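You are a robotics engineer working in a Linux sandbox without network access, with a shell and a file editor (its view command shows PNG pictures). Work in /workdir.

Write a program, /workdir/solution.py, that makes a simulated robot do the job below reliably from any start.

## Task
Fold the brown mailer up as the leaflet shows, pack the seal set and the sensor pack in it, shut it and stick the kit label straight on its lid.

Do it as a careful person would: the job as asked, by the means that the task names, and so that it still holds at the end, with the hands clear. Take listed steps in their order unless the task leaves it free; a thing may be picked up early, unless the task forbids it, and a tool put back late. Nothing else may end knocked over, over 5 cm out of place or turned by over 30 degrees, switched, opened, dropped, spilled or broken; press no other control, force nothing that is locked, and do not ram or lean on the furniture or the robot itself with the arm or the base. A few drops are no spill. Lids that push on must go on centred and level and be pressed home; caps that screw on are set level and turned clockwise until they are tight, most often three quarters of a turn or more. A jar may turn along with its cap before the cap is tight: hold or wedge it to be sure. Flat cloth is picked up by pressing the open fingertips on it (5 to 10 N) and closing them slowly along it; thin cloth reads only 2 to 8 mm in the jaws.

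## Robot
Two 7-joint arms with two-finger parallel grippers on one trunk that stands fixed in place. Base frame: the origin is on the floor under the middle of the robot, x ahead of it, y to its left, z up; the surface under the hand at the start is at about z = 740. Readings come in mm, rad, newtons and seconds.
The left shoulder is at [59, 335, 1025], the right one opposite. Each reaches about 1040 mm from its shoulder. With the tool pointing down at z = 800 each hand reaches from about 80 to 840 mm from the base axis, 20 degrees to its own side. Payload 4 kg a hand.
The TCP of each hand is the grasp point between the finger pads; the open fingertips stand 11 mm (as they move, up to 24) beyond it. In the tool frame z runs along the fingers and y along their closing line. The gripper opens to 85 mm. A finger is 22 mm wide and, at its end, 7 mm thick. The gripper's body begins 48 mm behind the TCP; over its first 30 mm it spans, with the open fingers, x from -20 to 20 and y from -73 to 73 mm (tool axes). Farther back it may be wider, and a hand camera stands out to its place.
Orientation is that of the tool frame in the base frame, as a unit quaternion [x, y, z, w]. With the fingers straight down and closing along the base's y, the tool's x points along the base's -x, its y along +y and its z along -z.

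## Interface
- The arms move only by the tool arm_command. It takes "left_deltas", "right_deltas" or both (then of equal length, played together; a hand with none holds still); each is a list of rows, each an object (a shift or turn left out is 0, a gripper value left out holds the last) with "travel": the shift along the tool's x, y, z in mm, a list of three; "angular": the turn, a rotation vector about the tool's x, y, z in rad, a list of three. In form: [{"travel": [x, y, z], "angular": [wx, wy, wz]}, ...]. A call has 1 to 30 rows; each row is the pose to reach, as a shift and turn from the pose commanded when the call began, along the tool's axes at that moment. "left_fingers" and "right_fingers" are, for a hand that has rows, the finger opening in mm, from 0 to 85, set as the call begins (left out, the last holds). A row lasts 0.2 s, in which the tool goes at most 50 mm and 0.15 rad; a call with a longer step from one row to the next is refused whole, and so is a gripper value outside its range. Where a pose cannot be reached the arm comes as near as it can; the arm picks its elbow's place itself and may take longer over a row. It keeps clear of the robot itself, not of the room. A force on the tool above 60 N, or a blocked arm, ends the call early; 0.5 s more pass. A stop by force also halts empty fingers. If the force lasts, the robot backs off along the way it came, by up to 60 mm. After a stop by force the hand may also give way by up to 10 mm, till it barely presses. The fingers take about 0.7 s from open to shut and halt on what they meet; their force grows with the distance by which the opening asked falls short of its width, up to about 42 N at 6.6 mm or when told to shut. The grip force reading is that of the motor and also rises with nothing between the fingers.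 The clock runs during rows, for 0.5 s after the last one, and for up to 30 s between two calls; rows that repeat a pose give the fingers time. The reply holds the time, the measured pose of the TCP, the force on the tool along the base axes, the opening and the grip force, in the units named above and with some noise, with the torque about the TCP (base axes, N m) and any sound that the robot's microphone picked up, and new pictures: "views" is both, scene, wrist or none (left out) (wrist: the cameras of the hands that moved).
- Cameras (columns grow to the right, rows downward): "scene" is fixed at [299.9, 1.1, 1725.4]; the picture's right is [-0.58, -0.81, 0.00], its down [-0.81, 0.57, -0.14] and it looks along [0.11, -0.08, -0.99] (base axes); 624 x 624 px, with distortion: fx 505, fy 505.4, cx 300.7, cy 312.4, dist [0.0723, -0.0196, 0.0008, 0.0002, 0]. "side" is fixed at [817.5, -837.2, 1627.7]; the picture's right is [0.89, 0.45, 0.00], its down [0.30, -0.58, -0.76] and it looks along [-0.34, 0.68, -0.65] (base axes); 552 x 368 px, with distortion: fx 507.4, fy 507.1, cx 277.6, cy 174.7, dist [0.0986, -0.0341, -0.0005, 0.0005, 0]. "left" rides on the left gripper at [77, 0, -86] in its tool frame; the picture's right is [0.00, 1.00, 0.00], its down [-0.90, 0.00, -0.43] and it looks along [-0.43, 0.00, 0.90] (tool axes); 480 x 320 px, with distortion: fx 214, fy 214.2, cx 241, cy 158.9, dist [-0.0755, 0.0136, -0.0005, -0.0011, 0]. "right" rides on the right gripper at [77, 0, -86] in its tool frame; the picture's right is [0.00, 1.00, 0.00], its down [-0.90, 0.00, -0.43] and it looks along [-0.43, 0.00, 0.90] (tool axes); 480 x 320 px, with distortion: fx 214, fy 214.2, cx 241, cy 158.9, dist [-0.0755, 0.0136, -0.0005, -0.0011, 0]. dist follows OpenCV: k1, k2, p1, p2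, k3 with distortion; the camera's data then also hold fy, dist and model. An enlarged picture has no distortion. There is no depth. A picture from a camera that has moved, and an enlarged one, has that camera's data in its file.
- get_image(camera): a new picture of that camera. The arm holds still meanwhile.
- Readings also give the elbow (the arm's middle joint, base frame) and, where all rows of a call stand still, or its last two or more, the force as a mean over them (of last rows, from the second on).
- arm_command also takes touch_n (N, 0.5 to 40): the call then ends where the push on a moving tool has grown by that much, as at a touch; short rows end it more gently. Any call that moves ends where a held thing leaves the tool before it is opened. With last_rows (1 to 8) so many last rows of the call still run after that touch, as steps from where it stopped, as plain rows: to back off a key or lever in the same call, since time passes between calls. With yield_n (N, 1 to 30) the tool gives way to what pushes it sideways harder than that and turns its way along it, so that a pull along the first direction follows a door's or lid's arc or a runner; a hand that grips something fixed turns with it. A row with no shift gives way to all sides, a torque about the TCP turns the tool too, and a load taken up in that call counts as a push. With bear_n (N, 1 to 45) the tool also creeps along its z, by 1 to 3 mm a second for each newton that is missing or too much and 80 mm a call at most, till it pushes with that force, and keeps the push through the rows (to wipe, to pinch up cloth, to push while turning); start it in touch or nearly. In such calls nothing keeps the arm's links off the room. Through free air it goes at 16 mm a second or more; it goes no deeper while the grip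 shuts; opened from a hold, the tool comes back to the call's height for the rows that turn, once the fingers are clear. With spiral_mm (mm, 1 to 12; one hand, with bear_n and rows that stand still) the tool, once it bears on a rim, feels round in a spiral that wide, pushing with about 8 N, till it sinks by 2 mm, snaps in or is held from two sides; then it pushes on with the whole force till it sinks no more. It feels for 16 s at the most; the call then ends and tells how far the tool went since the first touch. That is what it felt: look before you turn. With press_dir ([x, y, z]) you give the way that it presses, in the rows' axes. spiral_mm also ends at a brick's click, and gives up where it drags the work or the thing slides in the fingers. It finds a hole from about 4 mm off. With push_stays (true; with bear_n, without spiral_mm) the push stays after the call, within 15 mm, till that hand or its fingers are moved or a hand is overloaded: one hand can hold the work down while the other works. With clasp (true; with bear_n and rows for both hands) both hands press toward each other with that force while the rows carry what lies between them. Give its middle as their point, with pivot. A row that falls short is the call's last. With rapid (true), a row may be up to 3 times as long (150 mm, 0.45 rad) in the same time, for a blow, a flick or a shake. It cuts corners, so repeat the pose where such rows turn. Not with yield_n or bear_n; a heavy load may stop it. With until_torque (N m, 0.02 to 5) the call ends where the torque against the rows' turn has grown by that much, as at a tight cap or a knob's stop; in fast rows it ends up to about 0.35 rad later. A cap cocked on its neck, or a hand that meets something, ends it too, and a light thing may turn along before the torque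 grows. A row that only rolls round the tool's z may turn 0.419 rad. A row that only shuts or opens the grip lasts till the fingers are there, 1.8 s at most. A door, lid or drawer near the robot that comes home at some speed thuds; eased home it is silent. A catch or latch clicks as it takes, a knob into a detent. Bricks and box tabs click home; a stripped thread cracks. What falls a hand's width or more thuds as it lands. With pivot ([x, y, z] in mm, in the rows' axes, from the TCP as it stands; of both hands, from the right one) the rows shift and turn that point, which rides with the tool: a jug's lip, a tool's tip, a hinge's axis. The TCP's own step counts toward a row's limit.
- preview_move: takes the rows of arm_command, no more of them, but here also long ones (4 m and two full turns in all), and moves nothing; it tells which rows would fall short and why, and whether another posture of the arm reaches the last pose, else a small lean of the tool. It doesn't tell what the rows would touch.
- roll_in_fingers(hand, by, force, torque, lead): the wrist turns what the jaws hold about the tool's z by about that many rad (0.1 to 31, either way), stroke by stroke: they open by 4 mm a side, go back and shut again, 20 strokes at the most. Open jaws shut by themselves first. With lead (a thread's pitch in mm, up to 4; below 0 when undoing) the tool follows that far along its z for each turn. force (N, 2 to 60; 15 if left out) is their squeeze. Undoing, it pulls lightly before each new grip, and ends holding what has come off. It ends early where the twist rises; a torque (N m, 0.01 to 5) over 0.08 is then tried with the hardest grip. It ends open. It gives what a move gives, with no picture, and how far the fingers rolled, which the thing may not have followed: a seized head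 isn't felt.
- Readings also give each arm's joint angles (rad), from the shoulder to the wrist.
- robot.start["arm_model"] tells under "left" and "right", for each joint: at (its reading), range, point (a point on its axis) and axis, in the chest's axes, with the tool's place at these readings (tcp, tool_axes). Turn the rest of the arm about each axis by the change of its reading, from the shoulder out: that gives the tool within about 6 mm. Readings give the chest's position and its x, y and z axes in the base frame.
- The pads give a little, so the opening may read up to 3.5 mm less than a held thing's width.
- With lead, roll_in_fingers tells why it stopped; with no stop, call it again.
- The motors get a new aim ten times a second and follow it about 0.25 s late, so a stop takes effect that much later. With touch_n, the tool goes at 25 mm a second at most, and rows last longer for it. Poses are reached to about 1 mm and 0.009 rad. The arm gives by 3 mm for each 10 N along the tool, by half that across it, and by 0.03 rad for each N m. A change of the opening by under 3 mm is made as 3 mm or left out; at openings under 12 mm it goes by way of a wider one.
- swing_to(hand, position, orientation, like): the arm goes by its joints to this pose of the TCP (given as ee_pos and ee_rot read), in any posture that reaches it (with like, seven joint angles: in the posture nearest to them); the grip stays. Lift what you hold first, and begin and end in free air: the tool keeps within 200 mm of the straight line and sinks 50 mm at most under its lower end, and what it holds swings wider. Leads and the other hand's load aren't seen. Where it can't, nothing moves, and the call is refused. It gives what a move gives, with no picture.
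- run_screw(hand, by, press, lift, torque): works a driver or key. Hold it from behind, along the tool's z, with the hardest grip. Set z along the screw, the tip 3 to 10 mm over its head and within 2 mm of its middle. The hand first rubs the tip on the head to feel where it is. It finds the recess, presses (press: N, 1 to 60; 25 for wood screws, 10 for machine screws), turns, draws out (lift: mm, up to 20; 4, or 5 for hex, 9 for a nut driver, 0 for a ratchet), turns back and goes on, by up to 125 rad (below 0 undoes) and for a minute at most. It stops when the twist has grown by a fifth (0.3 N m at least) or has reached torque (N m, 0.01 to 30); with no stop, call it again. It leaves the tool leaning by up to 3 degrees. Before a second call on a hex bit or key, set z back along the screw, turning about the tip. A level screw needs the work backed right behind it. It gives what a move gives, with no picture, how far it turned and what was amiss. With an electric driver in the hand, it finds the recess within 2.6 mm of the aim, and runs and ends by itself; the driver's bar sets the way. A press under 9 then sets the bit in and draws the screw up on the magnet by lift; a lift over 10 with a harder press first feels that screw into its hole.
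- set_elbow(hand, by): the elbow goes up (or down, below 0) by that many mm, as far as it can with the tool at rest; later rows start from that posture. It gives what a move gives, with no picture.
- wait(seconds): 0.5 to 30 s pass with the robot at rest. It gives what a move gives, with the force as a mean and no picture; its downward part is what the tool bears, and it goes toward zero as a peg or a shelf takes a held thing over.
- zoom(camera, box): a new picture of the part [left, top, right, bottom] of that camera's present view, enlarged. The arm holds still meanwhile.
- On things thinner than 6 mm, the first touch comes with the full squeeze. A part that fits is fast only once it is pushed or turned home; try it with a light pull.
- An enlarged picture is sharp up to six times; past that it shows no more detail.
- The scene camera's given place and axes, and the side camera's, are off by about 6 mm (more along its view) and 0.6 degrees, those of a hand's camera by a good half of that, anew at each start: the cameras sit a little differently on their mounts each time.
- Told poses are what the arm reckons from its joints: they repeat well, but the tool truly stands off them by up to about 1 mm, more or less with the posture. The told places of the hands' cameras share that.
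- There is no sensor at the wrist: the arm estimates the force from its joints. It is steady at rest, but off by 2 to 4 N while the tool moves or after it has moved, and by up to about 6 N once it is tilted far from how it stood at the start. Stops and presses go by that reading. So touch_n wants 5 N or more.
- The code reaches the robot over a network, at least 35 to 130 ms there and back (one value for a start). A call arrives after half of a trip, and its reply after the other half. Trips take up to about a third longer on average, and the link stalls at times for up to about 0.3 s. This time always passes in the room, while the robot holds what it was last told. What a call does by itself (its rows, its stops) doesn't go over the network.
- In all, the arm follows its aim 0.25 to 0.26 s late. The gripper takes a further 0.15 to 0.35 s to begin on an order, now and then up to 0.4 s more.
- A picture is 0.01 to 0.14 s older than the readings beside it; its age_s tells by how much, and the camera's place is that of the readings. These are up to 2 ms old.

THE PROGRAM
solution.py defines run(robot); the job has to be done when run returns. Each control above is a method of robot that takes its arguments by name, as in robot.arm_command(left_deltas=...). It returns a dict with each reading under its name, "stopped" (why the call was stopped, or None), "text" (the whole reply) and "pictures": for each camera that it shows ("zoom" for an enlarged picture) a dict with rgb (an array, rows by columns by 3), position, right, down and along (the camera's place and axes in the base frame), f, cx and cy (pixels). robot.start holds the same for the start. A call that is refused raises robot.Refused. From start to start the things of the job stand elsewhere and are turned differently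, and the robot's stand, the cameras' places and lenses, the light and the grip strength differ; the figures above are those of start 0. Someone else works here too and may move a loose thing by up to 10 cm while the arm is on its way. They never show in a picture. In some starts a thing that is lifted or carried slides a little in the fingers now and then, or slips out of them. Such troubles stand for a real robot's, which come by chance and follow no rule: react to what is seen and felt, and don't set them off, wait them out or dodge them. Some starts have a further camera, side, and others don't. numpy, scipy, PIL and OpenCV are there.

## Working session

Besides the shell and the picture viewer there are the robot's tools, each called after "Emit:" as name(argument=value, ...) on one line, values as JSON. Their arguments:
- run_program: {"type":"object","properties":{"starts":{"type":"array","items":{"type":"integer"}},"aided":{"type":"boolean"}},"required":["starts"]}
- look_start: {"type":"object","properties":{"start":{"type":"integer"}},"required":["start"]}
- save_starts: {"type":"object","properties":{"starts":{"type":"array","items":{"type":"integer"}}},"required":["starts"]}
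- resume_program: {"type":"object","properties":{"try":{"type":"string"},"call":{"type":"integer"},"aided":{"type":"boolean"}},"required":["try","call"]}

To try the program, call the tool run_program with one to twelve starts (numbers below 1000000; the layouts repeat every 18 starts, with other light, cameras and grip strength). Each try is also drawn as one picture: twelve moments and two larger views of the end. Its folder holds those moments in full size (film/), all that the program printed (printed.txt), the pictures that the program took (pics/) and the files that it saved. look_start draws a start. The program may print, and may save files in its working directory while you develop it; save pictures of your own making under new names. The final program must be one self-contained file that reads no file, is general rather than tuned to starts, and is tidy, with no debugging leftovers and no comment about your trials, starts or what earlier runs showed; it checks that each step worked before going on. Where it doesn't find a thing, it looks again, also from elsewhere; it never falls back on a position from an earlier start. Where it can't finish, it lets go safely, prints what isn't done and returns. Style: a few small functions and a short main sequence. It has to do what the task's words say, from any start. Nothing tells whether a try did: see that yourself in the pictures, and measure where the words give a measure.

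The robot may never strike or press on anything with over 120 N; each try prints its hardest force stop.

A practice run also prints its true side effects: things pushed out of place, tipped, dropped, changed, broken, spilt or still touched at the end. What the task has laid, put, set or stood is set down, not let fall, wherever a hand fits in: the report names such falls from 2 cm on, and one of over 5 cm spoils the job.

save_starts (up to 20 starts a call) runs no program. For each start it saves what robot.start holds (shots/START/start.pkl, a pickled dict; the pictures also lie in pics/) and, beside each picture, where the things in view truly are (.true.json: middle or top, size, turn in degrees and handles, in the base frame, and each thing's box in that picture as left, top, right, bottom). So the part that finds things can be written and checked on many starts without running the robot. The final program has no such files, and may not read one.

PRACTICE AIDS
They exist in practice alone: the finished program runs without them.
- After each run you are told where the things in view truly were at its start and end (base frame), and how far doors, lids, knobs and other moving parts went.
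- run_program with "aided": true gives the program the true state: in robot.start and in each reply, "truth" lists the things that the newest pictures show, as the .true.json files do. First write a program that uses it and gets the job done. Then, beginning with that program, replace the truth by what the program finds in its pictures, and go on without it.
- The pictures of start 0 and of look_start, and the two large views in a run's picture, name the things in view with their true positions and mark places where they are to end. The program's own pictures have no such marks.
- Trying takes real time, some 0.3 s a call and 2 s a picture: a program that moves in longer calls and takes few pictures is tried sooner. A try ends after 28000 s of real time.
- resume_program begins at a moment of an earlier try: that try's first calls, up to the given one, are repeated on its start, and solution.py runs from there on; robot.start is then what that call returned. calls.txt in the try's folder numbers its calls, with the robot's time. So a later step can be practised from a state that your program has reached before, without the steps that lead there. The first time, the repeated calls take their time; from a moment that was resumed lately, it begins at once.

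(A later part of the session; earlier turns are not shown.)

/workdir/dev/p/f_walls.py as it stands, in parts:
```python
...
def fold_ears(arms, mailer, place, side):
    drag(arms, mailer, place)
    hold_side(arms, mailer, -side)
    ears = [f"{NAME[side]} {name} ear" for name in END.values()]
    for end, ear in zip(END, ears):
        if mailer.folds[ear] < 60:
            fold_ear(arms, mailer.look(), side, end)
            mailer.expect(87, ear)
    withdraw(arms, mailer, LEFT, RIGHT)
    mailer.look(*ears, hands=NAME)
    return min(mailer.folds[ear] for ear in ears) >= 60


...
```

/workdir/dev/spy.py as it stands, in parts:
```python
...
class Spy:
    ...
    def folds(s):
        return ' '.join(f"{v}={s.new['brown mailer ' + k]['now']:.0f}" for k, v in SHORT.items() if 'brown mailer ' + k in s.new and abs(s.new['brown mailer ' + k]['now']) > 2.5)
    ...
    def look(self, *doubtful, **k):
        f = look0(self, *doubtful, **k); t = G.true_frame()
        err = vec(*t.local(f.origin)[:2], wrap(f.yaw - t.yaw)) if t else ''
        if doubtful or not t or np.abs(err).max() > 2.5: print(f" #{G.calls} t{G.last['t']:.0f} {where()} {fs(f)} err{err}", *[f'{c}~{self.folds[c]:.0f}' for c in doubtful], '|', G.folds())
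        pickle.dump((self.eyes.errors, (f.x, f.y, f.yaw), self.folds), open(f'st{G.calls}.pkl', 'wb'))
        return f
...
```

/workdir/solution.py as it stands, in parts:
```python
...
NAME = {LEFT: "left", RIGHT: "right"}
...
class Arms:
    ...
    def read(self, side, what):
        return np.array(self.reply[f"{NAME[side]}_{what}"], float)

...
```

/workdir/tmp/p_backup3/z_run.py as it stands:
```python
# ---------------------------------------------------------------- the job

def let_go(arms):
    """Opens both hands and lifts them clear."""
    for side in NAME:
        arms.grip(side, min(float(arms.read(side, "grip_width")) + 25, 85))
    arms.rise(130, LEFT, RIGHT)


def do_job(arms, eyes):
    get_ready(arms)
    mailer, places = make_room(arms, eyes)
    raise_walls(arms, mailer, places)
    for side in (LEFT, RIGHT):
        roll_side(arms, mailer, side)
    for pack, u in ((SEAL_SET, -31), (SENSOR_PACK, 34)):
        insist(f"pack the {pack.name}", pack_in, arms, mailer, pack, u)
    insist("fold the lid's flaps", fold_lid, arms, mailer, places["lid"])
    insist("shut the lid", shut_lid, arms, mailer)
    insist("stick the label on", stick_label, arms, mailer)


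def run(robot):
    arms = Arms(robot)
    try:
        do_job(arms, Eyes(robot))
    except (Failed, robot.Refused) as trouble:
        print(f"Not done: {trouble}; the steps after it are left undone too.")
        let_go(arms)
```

```bash
cd /workdir/dev; cat p/i_label.py p/z_run.py; cat spy.py t1.py mk.sh lg.sh st.sh
```

```text
# ---------------------------------------------------------------- the label

def see_label(arms, eyes, label):
    """Where exactly the label is, seen from close above where it was, or else looked for anew."""
    for _ in range(4):
        arms.move({RIGHT: [label.pose(vec(0, -15, 170), attitude(RIGHT))] * 2}, fingers={RIGHT: 30})
        found = eyes.find(LABEL, [eyes.take("right")], label, 150)
        if found and found.distance(label) < 20:
            return found
        label = found or look_around(arms, eyes, LABEL, RIGHT)
    raise Failed("could not find the kit label")


def take_label(arms, label):
    """Pinches the label's free corner from the side and peels it off. Returns the hand's angle to it."""
    grip = label.shifted(vec(14, -23, 0), -np.clip(wrap(label.yaw + 85), 0, 16))
    at = lambda *by: grip.pose(LABEL.top * UP + by, attitude(RIGHT, 0, 82))
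    arms.move({RIGHT: [grip.pose(vec(60, -30, 180), attitude(RIGHT, 0, 40)), at(50, -10, 50), at(42, 0, 0)]})
    arms.move({RIGHT: at(0, 0, 0)}, step=12)
    arms.grip(RIGHT, 0, 6)
    peel = lambda v, z: at(*grip.axes.T @ label.axes @ vec(0, v, z))
    arms.move({RIGHT: peel(-8, 8)}, step=4, carrying=True)
    arms.move({RIGHT: peel(-50, 40)}, step=8, carrying=True)
    arms.move({RIGHT: peel(-50, 85)}, carrying=True)
    return grip.yaw - label.yaw


def on_lid(frame, u, v, z, opening=0):
    return frame.pose(vec(u, v, 57.5 + v / 40 + z), attitude(LEFT, 90, 0, -1.5), opening)


def see_on_lid(eyes, thing, box):
    """The frame of the label on the lid, or None."""
    label = eyes.find(thing, [eyes.take("scene", box.world(59 * UP), 130), eyes.take("left")], box, 110)
    return Frame(label.x, label.y, box.yaw + wrap(label.yaw - box.yaw, 180)) if label and inside(box, label) else None


def lay_label(arms, eyes, goal, skew):
    """Rests the label's far edge on the lid and shifts it till it lies square. Then pins it there and
    slides the lower finger out from under it."""
    hand, tool = goal, turn(V, -25) @ turn(UP, skew) @ attitude(RIGHT, 0, 90)
    at = lambda u, z: hand.pose(vec(11 + u, -22, 57 + z), tool)
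    on = lambda u, z: on_lid(goal, u, 0, z, 44)
    arms.move({RIGHT: at(-1, 60), LEFT: on(-107, 80)}, fingers={LEFT: 44}, carrying=True)
    for _ in range(5):
        arms.move({RIGHT: [at(-1, 19), at(0, 13), at(0, 13)]}, step=8)
        seen = see_on_lid(eyes, HELD_LABEL, goal)
        if seen is None or (abs(seen.yaw - goal.yaw) < 1 and seen.distance(goal) < 4):
            break
        hand = goal.shifted(seen.local(hand.origin), hand.yaw - seen.yaw)
    if seen:
        arms.move({LEFT: on(-24, 25)}, step=8)
        arms.move({LEFT: [on(-24, z) for z in (8, 4, 2, 0, -2, -4, -7)]}, step=6)
    arms.move({RIGHT: [at(0, 17)] * 5}, fingers={RIGHT: 13})
    arms.move({RIGHT: at(34, 17)}, step=4)
    arms.move({RIGHT: at(110, 110), LEFT: [on(-24, 10)] * 2})
    arms.rise(60, LEFT)


def label_on_lid(arms, mailer):
    park(arms, mailer.frame)
    return see_on_lid(mailer.eyes, STUCK_LABEL, mailer.look(hands=NAME))


def stick_label(arms, mailer, label):
    """Takes the label from the dispenser and lays it across the lid, to the right of the middle."""
    if label_on_lid(arms, mailer):
        return True
    skew = take_label(arms, see_label(arms, mailer.eyes, label))
    box = mailer.look()
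    arms.move({RIGHT: box.shifted(vec(31, -23, 0), skew).pose(vec(120, 0, 170), attitude(RIGHT, 0, 82))}, step=22, carrying=True)
    lay_label(arms, mailer.eyes, mailer.look(hands=[LEFT]).shifted(19 * U), skew)
    return label_on_lid(arms, mailer) is not None


def press_label(arms, mailer):
    """Pats the label down all over and tells whether it is still there."""
    label = label_on_lid(arms, mailer)
    if label is None:
        return False
    arms.move({LEFT: [on_lid(label, -15, 0, 60), on_lid(label, -15, 0, 10)]}, fingers={LEFT: 0})
    for u in (-15, 1, 17):
        arms.move({LEFT: [on_lid(label, u, v, z) for v in (0, 14, 28, -14, -28) for z in (8, 4, 2, 0, -2, -4, -4, -4, 8)]})
    arms.rise(60, LEFT)
    label = label_on_lid(arms, mailer)
    if label and abs(label.yaw - mailer.frame.yaw) > 5:
        raise Failed("the label does not sit straight on the lid")
    return label is not None


# ---------------------------------------------------------------- the job

def do_job(arms, eyes):
    get_ready(arms)
    mailer, places = make_room(arms, eyes)
    for what, step, *details in (
            ("turn the mailer square", drag, places["turn"]),
            ("fold the front wall", fold_front, places["front"]),
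            ("fold the back wall", fold_back, places["back"]),
            ("fold the right ears in", fold_ears, places["ears"], RIGHT),
            ("fold the left ears in", fold_ears, places["ears"], LEFT),
            ("set the walls upright", square_walls, places["ears"]),
            ("lock the right side", roll_side, places["ears"], RIGHT),
            ("lock the left side", roll_side, places["box"], LEFT),
            ("pack the seal set", pack_in, places["box"], SEAL_SET, -31),
            ("pack the sensor pack", pack_in, places["box"], SENSOR_PACK, 34),
            ("fold the lid's flaps", fold_lid, places["lid"]),
            ("shut the lid", shut_lid, places["lid"]),
            ("stick the label on", stick_label, places["label"]),
            ("press the label down", press_label)):
        insist(what, step, arms, mailer, *details)


def run(robot):
    arms = Arms(robot)
    try:
        do_job(arms, Eyes(robot))
    except (Failed, robot.Refused) as trouble:
        print(f"Not done: {trouble}; the steps after it are left undone too.")
        let_go(arms)


# ======== dev only
import time, pickle
from PIL import Image
np.set_printoptions(precision=1, suppress=True, linewidth=200)
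SHORT = {'front wall':'F','back wall':'B','lid':'lid','tuck flap':'tuck','left front ear':'lfe','right front ear':'rfe','left back ear':'lbe','right back ear':'rbe',
 'left outer wall':'lO','left wall top':'lT','left inner wall':'lI','right outer wall':'rO','right wall top':'rT','right inner wall':'rI','left lid wing':'lW','right lid wing':'rW'}
class Spy:
    def __init__(s, robot):
        s.r = robot; s.start = robot.start; s.Refused = robot.Refused; s.T = {}; s.new = {}; s.calls = 0; s.n = 0; s.still = False; s.last = robot.start; s.note(robot.start)
    def note(s, r):
        if r.get('truth') and r.get('pictures'):
            s.new = {**(s.new if s.still else {}), **{t['name']: t for t in r['truth']}}; s.T.update(s.new); s.still = True
        elif not r.get('pictures'): s.still = False
    def __getattr__(s, name):
        def call(**a):
            r = getattr(s.r, name)(**a); s.calls += 1; s.note(r)
            if 'left_ee_pos' in r: s.last = r
            if name in ('arm_command', 'swing_to'):
                extra = [l for l in r['text'].split('\n') if not l.startswith(('t:', 'left_', 'right_', 'chest', 'truth')) and 'joints allow' not in l]
                t = ' | '.join(l for l in extra if not l.startswith('stops so far')).replace("the force on the tool changed by as much as was asked; the commanded pose now lies on the row's line, as far along as the tool got", 'touch').replace('; the commanded pose is now the measured one', '').replace('the held thing left the tool', 'left')
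                t = re.sub(r'hand out of reach, approached as far as the arm can: row \d+ |\(1 is at the shoulder\)', '', t)
                if t and not re.fullmatch(r'stopped in row \d+ \(\w+ hand\): left', t): print(f'   !#{s.calls} {where()}', t[:150])
                say(s.calls, where(), *[f"{n[0]} {np.array(r[n+'_ee_pos']).round()} " + ' '.join(f'{q:.2f}' for q in r[n+'_joint angles']) + f" F{np.array(r[n+'_force']).round()} w{r[n+'_grip_width']:.0f} |" for n in ('left','right')], file=JOINTS)
            return r
        return call
    def folds(s):
        return ' '.join(f"{v}={s.new['brown mailer ' + k]['now']:.0f}" for k, v in SHORT.items() if 'brown mailer ' + k in s.new and abs(s.new['brown mailer ' + k]['now']) > 2.5)
    def true_frame(s):
        T = s.new
        if 'brown mailer' not in T: return None
        m = T['brown mailer']; A, B = [(0, 0)], [m['centre'][:2]]
        for n, p in (('front wall', (0,-51.5)), ('back wall', (0,51.5)), ('left outer wall', (-88,0)), ('right outer wall', (88,0))):
            if 'brown mailer ' + n in T: A.append(p); B.append(T['brown mailer ' + n]['pivot'][:2])
        A = np.array(A, float) @ [1, 1j]; B = np.array(B, float) @ [1, 1j]
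        z = ((B - B.mean()) * np.conj(A - A.mean())).sum() + 6000 * np.exp(1j * np.radians(m['yaw'])); z /= abs(z)
        o = B.mean() - z * A.mean()
        return Frame(o.real, o.imag, np.degrees(np.angle(z)))
def where():
    import sys
    f = sys._getframe(1)
    while f and f.f_code.co_name in ('call', 'swing', 'move', 'grip', 'bear', 'rise', 'follow', 'where', 'look', 'find', '<lambda>', 'wrapped', '<dictcomp>'): f = f.f_back
    return f'{f.f_code.co_name}:{f.f_lineno}'
def fs(f): return 'None' if f is None else f'({f.x:.0f},{f.y:.0f},{f.yaw:.0f})'
def instrument(robot):
    global G
    G = Spy(robot); look0, find0, room0, insist0 = Mailer.look, Eyes.find, Table.room, insist
    def look(self, *doubtful, **k):
        f = look0(self, *doubtful, **k); t = G.true_frame()
        err = vec(*t.local(f.origin)[:2], wrap(f.yaw - t.yaw)) if t else ''
        if doubtful or not t or np.abs(err).max() > 2.5: print(f" #{G.calls} t{G.last['t']:.0f} {where()} {fs(f)} err{err}", *[f'{c}~{self.folds[c]:.0f}' for c in doubtful], '|', G.folds())
        pickle.dump((self.eyes.errors, (f.x, f.y, f.yaw), self.folds), open(f'st{G.calls}.pkl', 'wb'))
        return f
    def find(self, thing, *a, **k):
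        f = find0(self, thing, *a, **k); t = G.T.get(thing.name)
        err = vec(f.x - t['centre'][0], f.y - t['centre'][1], wrap(f.yaw - t['yaw'] - 90 * (thing.name != 'kit label'), 180)) if t and f else ''
        if not (t and f) or np.abs(err).max() > 3 or thing.name == 'kit label': print(f" #{G.calls} {where()} {thing.name[:4]} {fs(f)} err{err}")
        return f
    def room(table, *a):
        p = room0(table, *a); print('room', fs(p), end=' '); cv2.imwrite('taken.png', np.uint8(table.taken * 255)); return p
    def insist_(what, step, *a):
        def counted(*b):
            try: r = step(*b)
            except Bumped: print(f'   BUMPED #{G.calls}', what); raise
            if not r: print(f'   RETRY #{G.calls}', what)
            return r
        return insist0(what, counted, *a)
    Mailer.look, Eyes.find, Table.room = look, find, room; globals()['insist'] = insist_
    return G

LOG = open('log.txt', 'w', buffering=1); say = print; JOINTS = open('joints.txt', 'w', buffering=1)
def print(*a, **k): say(*a, **k, file=LOG)
def resume(robot, path):
    robot = instrument(robot); arms, eyes = Arms(robot), Eyes(robot)
    robot.start = dict(robot.start, pictures=dict(scene=robot.r.get_image(camera='scene')['pictures']['scene'])); G.calls += 1
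    eyes.errors, f, folds = path
    mailer = Mailer(eyes, Frame(*f)); mailer.folds = folds
    return arms, eyes, mailer
def hands(arms, box, name=''):
    print(f"  {name} #{G.calls}", *[f"{'LR'[h>0]}{box.local(arms.tip(h))} F{box.axes.T @ arms.read(h,'force')} w{float(arms.read(h,'grip_width')):.0f}" for h in NAME])
def peek(eyes, name='', cams=('scene', 'left', 'right')):
    for c in cams: eyes.take(c)
    t = G.true_frame(); print('   ', name, fs(t), G.folds()); return t
def trace(arms, eyes, mailer, names, cams=('scene', 'left', 'right')):
    """After every move made from these functions: the truth and the hands."""
    move0 = Arms.move
    def move(self, *a, **k):
        r = move0(self, *a, **k); import sys; f = sys._getframe(1)
        if f.f_code.co_name in names:
            for c in cams: eyes.take(c)
            t = G.true_frame() or mailer.frame; side = list(a[0])[0]
            print(f'  {f.f_code.co_name[:5]}:{f.f_lineno} {fs(t)} {t.local(self.tip(side))} F{(t.axes.T @ self.read(side, "force")).round()} w{float(self.read(side, "grip_width")):.0f}', re.sub(SKIP, '', G.folds()))
        return r
    Arms.move = move
SKIP = 'xxx'
run0 = run
def run(robot):
    run0(instrument(robot))
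    say(open('log.txt').read().split('\n')[-2][:200])
#!/bin/bash
cat "$@" > /workdir/solution.py
#!/bin/bash
# lg.sh RUN : only what is unusual in the logs of a run
for d in /workdir/runs/$1_start*; do echo "== $(basename $d)"; sed 's/room ([^)]*) //g' $d/log.txt | grep -E '!#|RETRY|BUMPED|Not done|None|kit|Trace|Error' | grep -v 'heard: click$' | sed 's/(the readings are from after the stop)//; s/the force on the tool passed its limit at/LIMIT/' | cut -c1-${2:-170}
python3 - $d <<'P'
import re,sys
J={int(l.split()[0]):l for l in open(sys.argv[1]+'/joints.txt')}; L=open(sys.argv[1]+'/log.txt').read()
print(' clicks at',[max(float(f.split()[-1]) for f in re.findall(r'F\[([^\]]*)\]',J[int(c)])[:2]) for c in re.findall(r'!#(\d+) press_tab.*click',L)],'lifts',len(re.findall('lift_back',L)),'curls',len(re.findall(r'curl_side.*outer~',L)),
 'worst look',max([max(abs(float(x)) for x in e.split()) for e in re.findall(r' t\d+ .*err\[([^\]]*)\]',L)],default=0))
P
done
#!/bin/bash
# st.sh RUN CALL main.py : build a resumable solution with the saved state
python3 - "$@" <<'P' > /tmp/state.py
import pickle,sys,glob
e,f,folds=pickle.load(open(glob.glob(f'/workdir/runs/{sys.argv[1]}/st{sys.argv[2]}.pkl')[0],'rb'))
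print('STATE = ({'+', '.join(f'{k!r}: vec(*{[round(float(x),5) for x in v]})' for k,v in e.items())+'}, '+repr(tuple(round(float(x),1) for x in f))+', '+repr({k:round(float(v),1) for k,v in folds.items()})+')')
P
cd /workdir/dev; ./mk.sh p/*.py spy.py /tmp/state.py $3
```

```bash
cd /workdir/dev; cat ed.py; cat t2.py | head -30; python3 - <<'P'
import re
p='p/f_walls.py'; s=open(p).read()
s=s.replace('''        if mailer.folds[ear] < 60:''','''        if mailer.folds[ear] < 50:''')
s=s.replace('''    mailer.look(*ears, hands=NAME)
    return min(mailer.folds[ear] for ear in ears) >= 60''','''    mailer.look("front", "back", "lid", *ears, hands=NAME)
    return min(mailer.folds[ear] for ear in ears) >= 50''')
open(p,'w').write(s)
P
./mk.sh p/*.py spy.py t1.py; python3 -c "import ast;ast.parse(open('/workdir/solution.py').read())"
```

```text
def sub(f,a,b,n=1):
    s=open(f).read(); assert s.count(a)>=1,(f,a); open(f,'w').write(s.replace(a,b) if n==0 else s.replace(a,b,n))
def cut(f,a,b,new):
    s=open(f).read(); i=s.index(a); j=s.index(b,i) if b else len(s); open(f,'w').write(s[:i]+new+s[j:])
def far_edge(eyes, goal, cam):
    view = eyes.look(cam, goal.world(58 * UP), 90)
    points = view.edges("white", goal, loose_label(58).bodies, 14)
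    u, v, _ = goal.local(np.c_[points, points[:, :1]]).T
    far = (u < -10) & (abs(v) < 28)
    if far.sum() < 5: return None
    slope, offset = np.polyfit(v[far], u[far], 1)
    return f'{cam} n{far.sum()} turn {-np.degrees(np.arctan(slope)):.1f} off {offset + 26:.1f} rms {np.std(u[far] - slope * v[far]):.2f}'
def tell(eyes, goal, name):
    r = [far_edge(eyes, goal, c) for c in ('scene', 'left')]
    t = G.T['kit label']; b = G.T['brown mailer']
    print(name, *r, '| true', goal.local(t['centre']), wrap(t['yaw'] - goal.yaw), t.get('tilt'), t['foot_top_z'], 'box', b['centre'], b['yaw'])
def run(robot):
    arms, eyes, mailer = resume(robot, STATE)
    goal = mailer.look(hands=[LEFT]).shifted(17 * U); skew = 0
    tool = turn(V, -25) @ turn(UP, skew) @ attitude(RIGHT, 0, 90)
    pinched = vec(14, -23, 0)
    at = lambda u, z, by=0: goal.shifted(0 * U, by).pose(pinched + vec(u, 0, 57 + z), tool)
    on = lambda u, z: on_lid(goal, u, 0, z, 44)
    arms.move({RIGHT: at(-1, 60), LEFT: on(-107, 80)}, fingers={LEFT: 44}, carrying=True)
    for z in (45, 35, 27, 19, 13):
        arms.move({RIGHT: [at(-1 if z > 13 else 0, z)] * 2}, step=8); tell(eyes, goal, f'z{z}')
    arms.move({RIGHT: [at(0, 13, -5)] * 2}, step=4); tell(eyes, goal, 'turned -5')
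    arms.move({RIGHT: [at(0, 13, 0)] * 2}, step=4); tell(eyes, goal, 'turned 0')
    arms.move({RIGHT: [at(0, 55, 0)] * 2}, step=4); tell(eyes, goal, 'lifted')
    arms.move({RIGHT: [at(-1, 45, -4), at(-1, 19, -4), at(0, 13, -4), at(0, 13, -4)]}, step=8); tell(eyes, goal, 'relaid -4')
    say(open('log.txt').read())
```

Emit:
run_program(starts=[21,26,27,28,29], aided=true)

```text
start 21: the program ran to its end; ended at 936 s after 523 calls; force stops 0; side effects: none; picture: runs/072_start21/film.png
truly, at the start (base frame, mm): brown mailer middle [340.0, -116.0, 741.0], turned -103.0 degrees; seal set middle [569.0, 50.0, 748.0], turned -91.0 degrees; brown mailer inside top [344.0, -117.0, 743.0], turned -103.0 degrees; sensor pack middle [483.0, 130.0, 748.0], turned -122.0 degrees; kit label middle [465.0, -415.0, 815.0], turned -127.0 degrees; label dispenser middle [533.0, -466.0, 797.0], turned -127.0 degrees; brown mailer left inner wall middle [380.0, 59.0, 741.0], turned to -0.0 degrees (shut 90.0, open 0.0); brown mailer left back ear middle [440.0, -29.0, 741.0], turned to 0.0 degrees (shut 90.0, open 0.0); brown mailer left lid wing middle [517.0, -56.0, 741.0], turned to 0.0 degrees (shut 90.0, open 0.0); brown mailer left wall top middle [373.0, 29.0, 741.0], turned to -0.0 degrees (shut 90.0, open 0.0); brown mailer left outer wall middle [366.0, -2.0, 741.0], turned to -0.0 degrees (shut 90.0, open 0.0); brown mailer right lid wing middle [473.0, -247.0, 741.0], turned to 0.0 degrees (shut 90.0, open 0.0); brown mailer left front ear middle [287.0, 6.0, 741.0], turned to -0.0 degrees (shut 90.0, open 0.0); brown mailer lid middle [495.0, -152.0, 741.0], turned to -0.0 degrees (shut 90.0, open 0.0); brown mailer back wall middle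 [418.0, -134.0, 741.0], turned to -0.0 degrees (shut 90.0, open 0.0); brown mailer right back ear middle [393.0, -239.0, 741.0], turned to 0.0 degrees (shut 90.0, open 0.0)
truly, at the end (base frame, mm): brown mailer middle [420.0, 94.0, 741.0], turned -87.0 degrees; seal set middle [426.0, 129.0, 751.0], turned -179.0 degrees; brown mailer inside top [424.0, 94.0, 743.0], turned -87.0 degrees; sensor pack middle [424.0, 59.0, 751.0], turned -175.0 degrees; kit label middle [425.0, 73.0, 798.0], turned -85.0 degrees; brown mailer left wall top middle [416.0, 179.0, 799.0], turned to 81.3 degrees (shut 90.0, open 0.0); brown mailer right wall top middle [425.0, 9.0, 798.0], turned to 90.6 degrees (shut 90.0, open 0.0); brown mailer left outer wall middle [415.0, 182.0, 770.0], turned to 89.6 degrees (shut 90.0, open 0.0); brown mailer right outer wall middle [425.0, 5.0, 770.0], turned to 89.5 degrees (shut 90.0, open 0.0); brown mailer left inner wall middle [416.0, 175.0, 772.0], turned to 97.9 degrees (shut 90.0, open 0.0); brown mailer left front ear middle [386.0, 177.0, 769.0], turned to 89.4 degrees (shut 90.0, open 0.0); brown mailer left back ear middle [444.0, 180.0, 768.0], turned to 89.5 degrees (shut 90.0, open 0.0); brown mailer right inner wall middle [425.0, 12.0, 771.0], turned to 88.7 degrees (shut 90.0, open 0.0); brown mailer right front ear middle [396.0, 7.0, 769.0], turned to 89.4 degrees (shut 90.0, open 0.0); brown mailer right back ear middle [453.0, 10.0, 768.0], turned to 89.4 degrees (shut 90.0, open 0.0); brown mailer left lid wing middle [417.0, 166.0, 776.0], turned to 103.1 degrees (shut 90.0, open 0.0)
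truly, parts that move: brown mailer left inner wall turns from 90 (shut) to 0 (open) degrees: -0 at the start, -0 to 108.5 on the way, 97.9 at the end; brown mailer left back ear turns from 90 (shut) to 0 (open) degrees: 0 at the start, -41.8 to 172 on the way, 89.5 at the end; brown mailer left lid wing turns from 90 (shut) to 0 (open) degrees: 0 at the start, 0 to 172 on the way, 103.1 at the end; brown mailer left wall top turns from 90 (shut) to 0 (open) degrees: -0 at the start, -0.6 to 98.3 on the way, 81.3 at the end; brown mailer left outer wall turns from 90 (shut) to 0 (open) degrees: -0 at the start, -3.6 to 90.4 on the way, 89.6 at the end; brown mailer right lid wing turns from 90 (shut) to 0 (open) degrees: 0 at the start, 0 to 172 on the way, 103 at the end; brown mailer left front ear turns from 90 (shut) to 0 (open) degrees: -0 at the start, -57.7 to 167.4 on the way, 89.4 at the end; brown mailer lid turns from 90 (shut) to 0 (open) degrees: -0 at the start, -3.4 to 91.5 on the way, 91.5 at the end
 #523 see_on_lid:1138 kit  (425,72,-85) err[-0.1 -1.  -0.1]

start 26: the program ran to its end; ended at 846 s after 462 calls; force stops 0; side effects: none; picture: runs/072_start26/film.png
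truly, at the start (base frame, mm): brown mailer middle [366.0, 74.0, 741.0], turned -89.0 degrees; seal set middle [653.0, 215.0, 748.0], turned 74.0 degrees; brown mailer inside top [370.0, 74.0, 743.0], turned -89.0 degrees; sensor pack middle [493.0, 295.0, 748.0], turned -128.0 degrees; kit label middle [525.0, -258.0, 815.0], turned -95.0 degrees; brown mailer right lid wing middle [526.0, -22.0, 741.0], turned to 0.0 degrees (shut 90.0, open 0.0); brown mailer right back ear middle [446.0, -32.0, 741.0], turned to 0.0 degrees (shut 90.0, open 0.0); label dispenser middle [610.0, -265.0, 797.0], turned -95.0 degrees; brown mailer lid middle [524.0, 76.0, 741.0], turned to -0.0 degrees (shut 90.0, open 0.0); brown mailer right inner wall middle [368.0, -106.0, 741.0], turned to -0.0 degrees (shut 90.0, open 0.0); brown mailer right wall top middle [368.0, -75.0, 741.0], turned to -0.0 degrees (shut 90.0, open 0.0); brown mailer right outer wall middle [367.0, -43.0, 741.0], turned to -0.0 degrees (shut 90.0, open 0.0); brown mailer left back ear middle [443.0, 182.0, 741.0], turned to 0.0 degrees (shut 90.0, open 0.0); brown mailer tuck flap middle [599.0, 77.0, 741.0], turned to -0.0 degrees (shut 90.0, open 0.0); brown mailer left lid wing middle [523.0, 174.0, 741.0], turned to 0.0 degrees (shut 90.0, open 0.0); brown mailer back wall middle [446.0, 75.0, 741.0], turned to -0.0 degrees (shut 90.0, open 0.0)
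truly, at the end (base frame, mm): brown mailer middle [416.0, 94.0, 741.0], turned -88.0 degrees; seal set middle [419.0, 129.0, 751.0], turned 1.0 degrees; brown mailer inside top [420.0, 95.0, 743.0], turned -88.0 degrees; sensor pack middle [421.0, 61.0, 751.0], turned -177.0 degrees; kit label middle [417.0, 72.0, 798.0], turned -87.0 degrees; brown mailer left wall top middle [414.0, 180.0, 798.0], turned to 90.9 degrees (shut 90.0, open 0.0); brown mailer right wall top middle [419.0, 9.0, 799.0], turned to 79.7 degrees (shut 90.0, open 0.0); brown mailer left outer wall middle [414.0, 183.0, 770.0], turned to 89.5 degrees (shut 90.0, open 0.0); brown mailer right outer wall middle [419.0, 6.0, 770.0], turned to 89.6 degrees (shut 90.0, open 0.0); brown mailer left inner wall middle [414.0, 176.0, 771.0], turned to 88.4 degrees (shut 90.0, open 0.0); brown mailer left front ear middle [384.0, 179.0, 769.0], turned to 89.4 degrees (shut 90.0, open 0.0); brown mailer left back ear middle [442.0, 180.0, 768.0], turned to 89.4 degrees (shut 90.0, open 0.0); brown mailer right inner wall middle [419.0, 13.0, 772.0], turned to 99.5 degrees (shut 90.0, open 0.0); brown mailer left lid wing middle [415.0, 167.0, 776.0], turned to 103.1 degrees (shut 90.0, open 0.0); brown mailer right front ear middle [390.0, 8.0, 769.0], turned to 89.4 degrees (shut 90.0, open 0.0); brown mailer right back ear middle [448.0, 10.0, 768.0], turned to 89.5 degrees (shut 90.0, open 0.0)
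truly, parts that move: brown mailer right lid wing turns from 90 (shut) to 0 (open) degrees: 0 at the start, 0 to 172 on the way, 103 at the end; brown mailer right back ear turns from 90 (shut) to 0 (open) degrees: 0 at the start, -40.5 to 168.8 on the way, 89.5 at the end; brown mailer lid turns from 90 (shut) to 0 (open) degrees: -0 at the start, -3 to 91.5 on the way, 91.5 at the end; brown mailer right inner wall turns from 90 (shut) to 0 (open) degrees: -0 at the start, -0 to 125.7 on the way, 99.5 at the end; brown mailer right wall top turns from 90 (shut) to 0 (open) degrees: -0 at the start, -1.5 to 83.1 on the way, 79.7 at the end; brown mailer right outer wall turns from 90 (shut) to 0 (open) degrees: -0 at the start, -1.1 to 90.5 on the way, 89.6 at the end; brown mailer left back ear turns from 90 (shut) to 0 (open) degrees: 0 at the start, -40.5 to 170.3 on the way, 89.4 at the end; brown mailer tuck flap turns from 90 (shut) to 0 (open) degrees: -0 at the start, -0 to 116 on the way, 88 at the end
 #462 see_on_lid:1138 kit  (418,71,-87) err[ 1.  -1.2  0.3]

start 27: the program ran to its end; ended at 934 s after 487 calls; force stops 1, the hardest at 60 N; side effects: none; picture: runs/072_start27/film.png
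truly, at the start (base frame, mm): brown mailer middle [436.0, -105.0, 741.0], turned -83.0 degrees; seal set middle [527.0, 307.0, 748.0], turned -28.0 degrees; brown mailer inside top [440.0, -105.0, 743.0], turned -83.0 degrees; sensor pack middle [298.0, 138.0, 748.0], turned 33.0 degrees; kit label middle [617.0, -364.0, 815.0], turned -115.0 degrees; brown mailer right back ear middle [527.0, -202.0, 741.0], turned to 0.0 degrees (shut 90.0, open 0.0); brown mailer right outer wall middle [450.0, -221.0, 741.0], turned to -0.0 degrees (shut 90.0, open 0.0); brown mailer right wall top middle [454.0, -253.0, 741.0], turned to -0.0 degrees (shut 90.0, open 0.0); brown mailer right inner wall middle [458.0, -284.0, 741.0], turned to -0.0 degrees (shut 90.0, open 0.0); brown mailer right lid wing middle [605.0, -183.0, 741.0], turned to 0.0 degrees (shut 90.0, open 0.0); brown mailer back wall middle [516.0, -96.0, 741.0], turned to -0.0 degrees (shut 90.0, open 0.0); brown mailer right front ear middle [371.0, -221.0, 741.0], turned to -0.0 degrees (shut 90.0, open 0.0); brown mailer left inner wall middle [414.0, 73.0, 741.0], turned to -0.0 degrees (shut 90.0, open 0.0); brown mailer lid middle [593.0, -86.0, 741.0], turned to -0.0 degrees (shut 90.0, open 0.0); brown mailer left wall top middle [418.0, 42.0, 741.0], turned to -0.0 degrees (shut 90.0, open 0.0); brown mailer front wall middle [357.0, -115.0, 741.0], turned to 0.0 degrees (shut 90.0, open 0.0)
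truly, at the end (base frame, mm): brown mailer middle [420.0, 86.0, 741.0], turned -87.0 degrees; seal set middle [424.0, 116.0, 751.0], turned 1.0 degrees; brown mailer inside top [424.0, 86.0, 743.0], turned -87.0 degrees; sensor pack middle [426.0, 47.0, 751.0], turned 4.0 degrees; kit label middle [420.0, 64.0, 798.0], turned -85.0 degrees; brown mailer left wall top middle [415.0, 171.0, 799.0], turned to 90.4 degrees (shut 90.0, open 0.0); brown mailer right wall top middle [425.0, 1.0, 799.0], turned to 78.2 degrees (shut 90.0, open 0.0); brown mailer left outer wall middle [415.0, 174.0, 770.0], turned to 89.5 degrees (shut 90.0, open 0.0); brown mailer right outer wall middle [425.0, -2.0, 770.0], turned to 89.6 degrees (shut 90.0, open 0.0); brown mailer left inner wall middle [416.0, 167.0, 771.0], turned to 88.9 degrees (shut 90.0, open 0.0); brown mailer left front ear middle [386.0, 169.0, 769.0], turned to 89.4 degrees (shut 90.0, open 0.0); brown mailer left back ear middle [444.0, 173.0, 768.0], turned to 89.4 degrees (shut 90.0, open 0.0); brown mailer right inner wall middle [425.0, 5.0, 772.0], turned to 100.9 degrees (shut 90.0, open 0.0); brown mailer left lid wing middle [417.0, 158.0, 776.0], turned to 103.1 degrees (shut 90.0, open 0.0); brown mailer right front ear middle [396.0, -1.0, 769.0], turned to 89.5 degrees (shut 90.0, open 0.0); brown mailer right back ear middle [454.0, 3.0, 768.0], turned to 89.5 degrees (shut 90.0, open 0.0)
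truly, parts that move: brown mailer right back ear turns from 90 (shut) to 0 (open) degrees: 0 at the start, -47.2 to 165.7 on the way, 89.5 at the end; brown mailer right outer wall turns from 90 (shut) to 0 (open) degrees: -0 at the start, -1.2 to 90.5 on the way, 89.6 at the end; brown mailer right wall top turns from 90 (shut) to 0 (open) degrees: -0 at the start, -0.7 to 81.5 on the way, 78.2 at the end; brown mailer right inner wall turns from 90 (shut) to 0 (open) degrees: -0 at the start, -0 to 135.3 on the way, 100.9 at the end; brown mailer right lid wing turns from 90 (shut) to 0 (open) degrees: 0 at the start, 0 to 172 on the way, 103 at the end; brown mailer back wall turns from 90 (shut) to 0 (open) degrees: -0 at the start, -1.3 to 156.2 on the way, 91.1 at the end; brown mailer right front ear turns from 90 (shut) to 0 (open) degrees: -0 at the start, -46.7 to 167.6 on the way, 89.5 at the end; brown mailer left inner wall turns from 90 (shut) to 0 (open) degrees: -0 at the start, -0 to 138.2 on the way, 88.9 at the end
 #487 see_on_lid:1138 kit  (419,61,-84) err[-0.8 -3.   0.6]

start 28: the program ran to its end; ended at 888 s after 489 calls; force stops 0; side effects: none; picture: runs/072_start28/film.png
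truly, at the start (base frame, mm): brown mailer middle [414.0, -71.0, 741.0], turned -108.0 degrees; seal set middle [517.0, 258.0, 748.0], turned -35.0 degrees; brown mailer inside top [418.0, -72.0, 743.0], turned -108.0 degrees; sensor pack middle [589.0, 106.0, 748.0], turned -73.0 degrees; kit label middle [459.0, -290.0, 815.0], turned -112.0 degrees; label dispenser middle [538.0, -322.0, 797.0], turned -112.0 degrees; brown mailer right back ear middle [455.0, -197.0, 741.0], turned to 0.0 degrees (shut 90.0, open 0.0); brown mailer right lid wing middle [534.0, -214.0, 741.0], turned to 0.0 degrees (shut 90.0, open 0.0); brown mailer left inner wall middle [471.0, 100.0, 741.0], turned to -0.0 degrees (shut 90.0, open 0.0); brown mailer right wall top middle [367.0, -212.0, 741.0], turned to -0.0 degrees (shut 90.0, open 0.0); brown mailer right inner wall middle [358.0, -241.0, 741.0], turned to -0.0 degrees (shut 90.0, open 0.0); brown mailer right outer wall middle [377.0, -182.0, 741.0], turned to -0.0 degrees (shut 90.0, open 0.0); brown mailer left wall top middle [461.0, 70.0, 741.0], turned to -0.0 degrees (shut 90.0, open 0.0); brown mailer left front ear middle [374.0, 56.0, 741.0], turned to -0.0 degrees (shut 90.0, open 0.0); brown mailer lid middle [565.0, -121.0, 741.0], turned to -0.0 degrees (shut 90.0, open 0.0); brown mailer back wall middle [490.0, -96.0, 741.0], turned to -0.0 degrees (shut 90.0, open 0.0)
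truly, at the end (base frame, mm): brown mailer middle [422.0, 92.0, 741.0], turned -86.0 degrees; seal set middle [419.0, 130.0, 751.0], turned 1.0 degrees; brown mailer inside top [426.0, 92.0, 743.0], turned -86.0 degrees; sensor pack middle [423.0, 59.0, 751.0], turned -175.0 degrees; kit label middle [427.0, 71.0, 798.0], turned -84.0 degrees; brown mailer right wall top middle [429.0, 7.0, 799.0], turned to 79.6 degrees (shut 90.0, open 0.0); brown mailer left wall top middle [415.0, 177.0, 799.0], turned to 80.5 degrees (shut 90.0, open 0.0); label dispenser middle [538.0, -322.0, 797.0], turned -112.0 degrees; brown mailer right outer wall middle [429.0, 3.0, 770.0], turned to 89.6 degrees (shut 90.0, open 0.0); brown mailer left outer wall middle [415.0, 180.0, 770.0], turned to 89.6 degrees (shut 90.0, open 0.0); brown mailer right inner wall middle [428.0, 10.0, 772.0], turned to 99.5 degrees (shut 90.0, open 0.0); brown mailer left inner wall middle [416.0, 173.0, 772.0], turned to 98.7 degrees (shut 90.0, open 0.0); brown mailer right front ear middle [399.0, 4.0, 769.0], turned to 89.4 degrees (shut 90.0, open 0.0); brown mailer left front ear middle [386.0, 174.0, 769.0], turned to 89.4 degrees (shut 90.0, open 0.0); brown mailer right back ear middle [457.0, 9.0, 768.0], turned to 89.5 degrees (shut 90.0, open 0.0); brown mailer left back ear middle [444.0, 179.0, 768.0], turned to 89.5 degrees (shut 90.0, open 0.0)
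truly, parts that move: brown mailer right back ear turns from 90 (shut) to 0 (open) degrees: 0 at the start, -45.1 to 169.1 on the way, 89.5 at the end; brown mailer right lid wing turns from 90 (shut) to 0 (open) degrees: 0 at the start, 0 to 172 on the way, 103 at the end; brown mailer left inner wall turns from 90 (shut) to 0 (open) degrees: -0 at the start, -0 to 108.6 on the way, 98.7 at the end; brown mailer right wall top turns from 90 (shut) to 0 (open) degrees: -0 at the start, -2.1 to 84.4 on the way, 79.6 at the end; brown mailer right inner wall turns from 90 (shut) to 0 (open) degrees: -0 at the start, -0 to 133.4 on the way, 99.5 at the end; brown mailer right outer wall turns from 90 (shut) to 0 (open) degrees: -0 at the start, -1.1 to 90.5 on the way, 89.6 at the end; brown mailer left wall top turns from 90 (shut) to 0 (open) degrees: -0 at the start, -0.4 to 98.9 on the way, 80.5 at the end; brown mailer left front ear turns from 90 (shut) to 0 (open) degrees: -0 at the start, -64.9 to 172 on the way, 89.4 at the end
 #489 see_on_lid:1138 kit  (427,70,-84) err[-0.3 -1.   0.1]

start 29: the program ran to its end; ended at 928 s after 493 calls; force stops 0; side effects: none; picture: runs/072_start29/film.png
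truly, at the start (base frame, mm): brown mailer middle [386.0, 19.0, 741.0], turned -60.0 degrees; seal set middle [483.0, 281.0, 748.0], turned -77.0 degrees; brown mailer inside top [390.0, 21.0, 743.0], turned -60.0 degrees; sensor pack middle [389.0, 263.0, 748.0], turned -52.0 degrees; kit label middle [615.0, -271.0, 815.0], turned -104.0 degrees; brown mailer left lid wing middle [474.0, 184.0, 741.0], turned to 0.0 degrees (shut 90.0, open 0.0); brown mailer left back ear middle [400.0, 152.0, 741.0], turned to 0.0 degrees (shut 90.0, open 0.0); brown mailer tuck flap middle [588.0, 137.0, 741.0], turned to -0.0 degrees (shut 90.0, open 0.0); brown mailer lid middle [523.0, 100.0, 741.0], turned to -0.0 degrees (shut 90.0, open 0.0); brown mailer right wall top middle [462.0, -109.0, 741.0], turned to -0.0 degrees (shut 90.0, open 0.0); brown mailer right outer wall middle [446.0, -82.0, 741.0], turned to -0.0 degrees (shut 90.0, open 0.0); brown mailer right inner wall middle [477.0, -136.0, 741.0], turned to -0.0 degrees (shut 90.0, open 0.0); brown mailer right front ear middle [373.0, -113.0, 741.0], turned to -0.0 degrees (shut 90.0, open 0.0); brown mailer right back ear middle [509.0, -33.0, 741.0], turned to 0.0 degrees (shut 90.0, open 0.0); brown mailer back wall middle [456.0, 60.0, 741.0], turned to -0.0 degrees (shut 90.0, open 0.0); brown mailer left wall top middle [311.0, 148.0, 741.0], turned to -0.0 degrees (shut 90.0, open 0.0)
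truly, at the end (base frame, mm): brown mailer middle [421.0, 82.0, 741.0], turned -84.0 degrees; seal set middle [426.0, 120.0, 751.0], turned -178.0 degrees; brown mailer inside top [425.0, 83.0, 743.0], turned -84.0 degrees; sensor pack middle [430.0, 48.0, 751.0], turned 6.0 degrees; kit label middle [425.0, 63.0, 798.0], turned -83.0 degrees; brown mailer left wall top middle [413.0, 167.0, 799.0], turned to 81.5 degrees (shut 90.0, open 0.0); brown mailer right wall top middle [430.0, -2.0, 798.0], turned to 90.5 degrees (shut 90.0, open 0.0); brown mailer left outer wall middle [412.0, 171.0, 770.0], turned to 89.6 degrees (shut 90.0, open 0.0); brown mailer right outer wall middle [431.0, -6.0, 770.0], turned to 89.5 degrees (shut 90.0, open 0.0); brown mailer left inner wall middle [413.0, 163.0, 772.0], turned to 97.7 degrees (shut 90.0, open 0.0); brown mailer left front ear middle [383.0, 164.0, 769.0], turned to 89.4 degrees (shut 90.0, open 0.0); brown mailer left back ear middle [441.0, 170.0, 768.0], turned to 89.5 degrees (shut 90.0, open 0.0); brown mailer right inner wall middle [430.0, 2.0, 771.0], turned to 88.8 degrees (shut 90.0, open 0.0); brown mailer right front ear middle [401.0, -5.0, 769.0], turned to 89.4 degrees (shut 90.0, open 0.0); brown mailer right back ear middle [459.0, 1.0, 768.0], turned to 89.4 degrees (shut 90.0, open 0.0); brown mailer left lid wing middle [415.0, 154.0, 776.0], turned to 103.2 degrees (shut 90.0, open 0.0)
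truly, parts that move: brown mailer left lid wing turns from 90 (shut) to 0 (open) degrees: 0 at the start, 0 to 172 on the way, 103.2 at the end; brown mailer left back ear turns from 90 (shut) to 0 (open) degrees: 0 at the start, -45.2 to 172 on the way, 89.5 at the end; brown mailer tuck flap turns from 90 (shut) to 0 (open) degrees: -0 at the start, -0 to 116 on the way, 88 at the end; brown mailer lid turns from 90 (shut) to 0 (open) degrees: -0 at the start, -5.3 to 91.5 on the way, 91.5 at the end; brown mailer right wall top turns from 90 (shut) to 0 (open) degrees: -0 at the start, -2.4 to 94.4 on the way, 90.5 at the end; brown mailer right outer wall turns from 90 (shut) to 0 (open) degrees: -0 at the start, -1.4 to 90.5 on the way, 89.5 at the end; brown mailer right inner wall turns from 90 (shut) to 0 (open) degrees: -0 at the start, -0 to 131.2 on the way, 88.8 at the end; brown mailer right front ear turns from 90 (shut) to 0 (open) degrees: -0 at the start, -53.8 to 169.5 on the way, 89.4 at the end
 #493 see_on_lid:1138 kit  (425,61,-83) err[-0.1 -1.9  0.3]
```

```bash
cd /workdir/dev; ./lg.sh 072
```

```text
== 072_start21
 #20 make_room:683 kit  (464,-415,-128) err[-1.1  0.  -1.1]
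   RETRY #30 set the seal set aside
   RETRY #42 set the seal set aside
   RETRY #57 set the sensor pack aside
 #60 look_around:554 sens None err
 #63 look_around:554 sens None err
 #66 look_around:554 sens None err
   !#264 press_tab:911 heard: click | stopped in row 3 (right hand): left
 #367 look_around:554 sens None err
 #370 look_around:554 sens None err
 #373 look_around:554 sens None err
 #389 lies_well:967 sens None err
   RETRY #391 pack the sensor pack
 #468 see_on_lid:1138 kit  None err
 #470 see_label:1111 kit  (464,-415,-127) err[-1.1  0.4  0.5]
 #484 see_on_lid:1138 kit  (424,76,-87) err[ 0.1 -1.2 -0.4]
 #499 see_on_lid:1138 kit  (425,72,-85) err[-0.3 -0.9 -0.1]
 #507 see_on_lid:1138 kit  (425,72,-85) err[-0.3 -0.8 -0.1]
 #523 see_on_lid:1138 kit  (425,72,-85) err[-0.1 -1.  -0.1]
 clicks at [2.0, 18.0] lifts 2 curls 2 worst look 1.5
== 072_start26
 #20 make_room:683 kit  (526,-258,-94) err[1.3 0.2 0.8]
   RETRY #32 set the seal set aside
   RETRY #47 set the sensor pack aside
 #50 look_around:554 sens None err
   !#287 press_tab:911 heard: click | stopped in row 3 (left hand): left
 #328 look_around:554 sens None err
 #404 see_on_lid:1138 kit  None err
 #406 see_label:1111 kit  (526,-259,-95) err[ 1.5 -1.   0.3]
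 #420 see_on_lid:1138 kit  (418,76,-90) err[ 0.5 -0.9 -0.7]
 #423 see_on_lid:1138 kit  (418,74,-88) err[ 0.7 -1.2 -0.4]
 #438 see_on_lid:1138 kit  (418,71,-87) err[ 0.8 -1.1  0.2]
 #446 see_on_lid:1138 kit  (418,71,-87) err[ 0.8 -1.1  0.2]
 #462 see_on_lid:1138 kit  (418,71,-87) err[ 1.  -1.2  0.3]
 clicks at [52.0, 4.0] lifts 2 curls 2 worst look 2.2
== 072_start27
 #20 make_room:683 kit  None err
 #23 look_around:554 kit  None err
 #26 look_around:554 kit  (618,-365,-114) err[ 0.5 -1.2  1.1]
   RETRY #38 set the seal set aside
   RETRY #53 set the sensor pack aside
   !#60 drag:615 stopped in row 24 (left hand): LIMIT 60 N 
   BUMPED #60 turn the mailer square
   !#299 press_tab:911 heard: click | stopped in row 3 (left hand): left
 #353 lies_well:967 sens None err
   RETRY #355 pack the sensor pack
 #432 see_on_lid:1138 kit  None err
 #434 see_label:1111 kit  (618,-365,-115) err[ 1.1 -1.1  0.5]
 #448 see_on_lid:1138 kit  (419,66,-86) err[ 0.2 -1.4  1. ]
 #463 see_on_lid:1138 kit  (419,61,-84) err[-0.9 -2.9  0.6]
 #471 see_on_lid:1138 kit  (419,61,-84) err[-0.9 -2.9  0.6]
 #487 see_on_lid:1138 kit  (419,61,-84) err[-0.8 -3.   0.6]
 clicks at [18.0, 1.0] lifts 2 curls 2 worst look 3.6
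== 072_start28
 #20 make_room:683 kit  (458,-289,-112) err[-1.3  0.8 -0. ]
   RETRY #32 set the seal set aside
   RETRY #47 set the sensor pack aside
 #50 look_around:554 sens None err
 #53 look_around:554 sens None err
 #56 look_around:554 sens None err
   RETRY #335 pack the seal set
 #434 see_on_lid:1138 kit  None err
 #436 see_label:1111 kit  (458,-289,-112) err[-0.8  0.8  0.1]
 #450 see_on_lid:1138 kit  (426,73,-86) err[-0.9 -1.6 -0. ]
 #465 see_on_lid:1138 kit  (427,70,-84) err[-0.3 -1.   0.1]
 #473 see_on_lid:1138 kit  (427,70,-84) err[-0.3 -1.   0.1]
 #489 see_on_lid:1138 kit  (427,70,-84) err[-0.3 -1.   0.1]
 clicks at [42.0, 5.0] lifts 2 curls 2 worst look 1.2
== 072_start29
 #20 make_room:683 kit  None err
 #23 look_around:554 kit  (615,-272,-104) err[ 0.2 -1.1  0. ]
   RETRY #35 set the seal set aside
   RETRY #50 set the sensor pack aside
   !#239 press_tab:911 heard: click | stopped in row 3 (right hand): left
   RETRY #382 fold the lid's flaps
 #438 see_on_lid:1138 kit  None err
 #440 see_label:1111 kit  (615,-272,-103) err[ 0.2 -0.8  0.6]
 #454 see_on_lid:1138 kit  (424,64,-84) err[-0.2 -1.  -0.2]
 #469 see_on_lid:1138 kit  (425,61,-83) err[ 0.7 -1.7  0.3]
 #477 see_on_lid:1138 kit  (425,61,-83) err[ 0.7 -1.7  0.3]
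 #493 see_on_lid:1138 kit  (425,61,-83) err[-0.1 -1.9  0.3]
 clicks at [4.0, 2.0] lifts 2 curls 2 worst look 1.6
```

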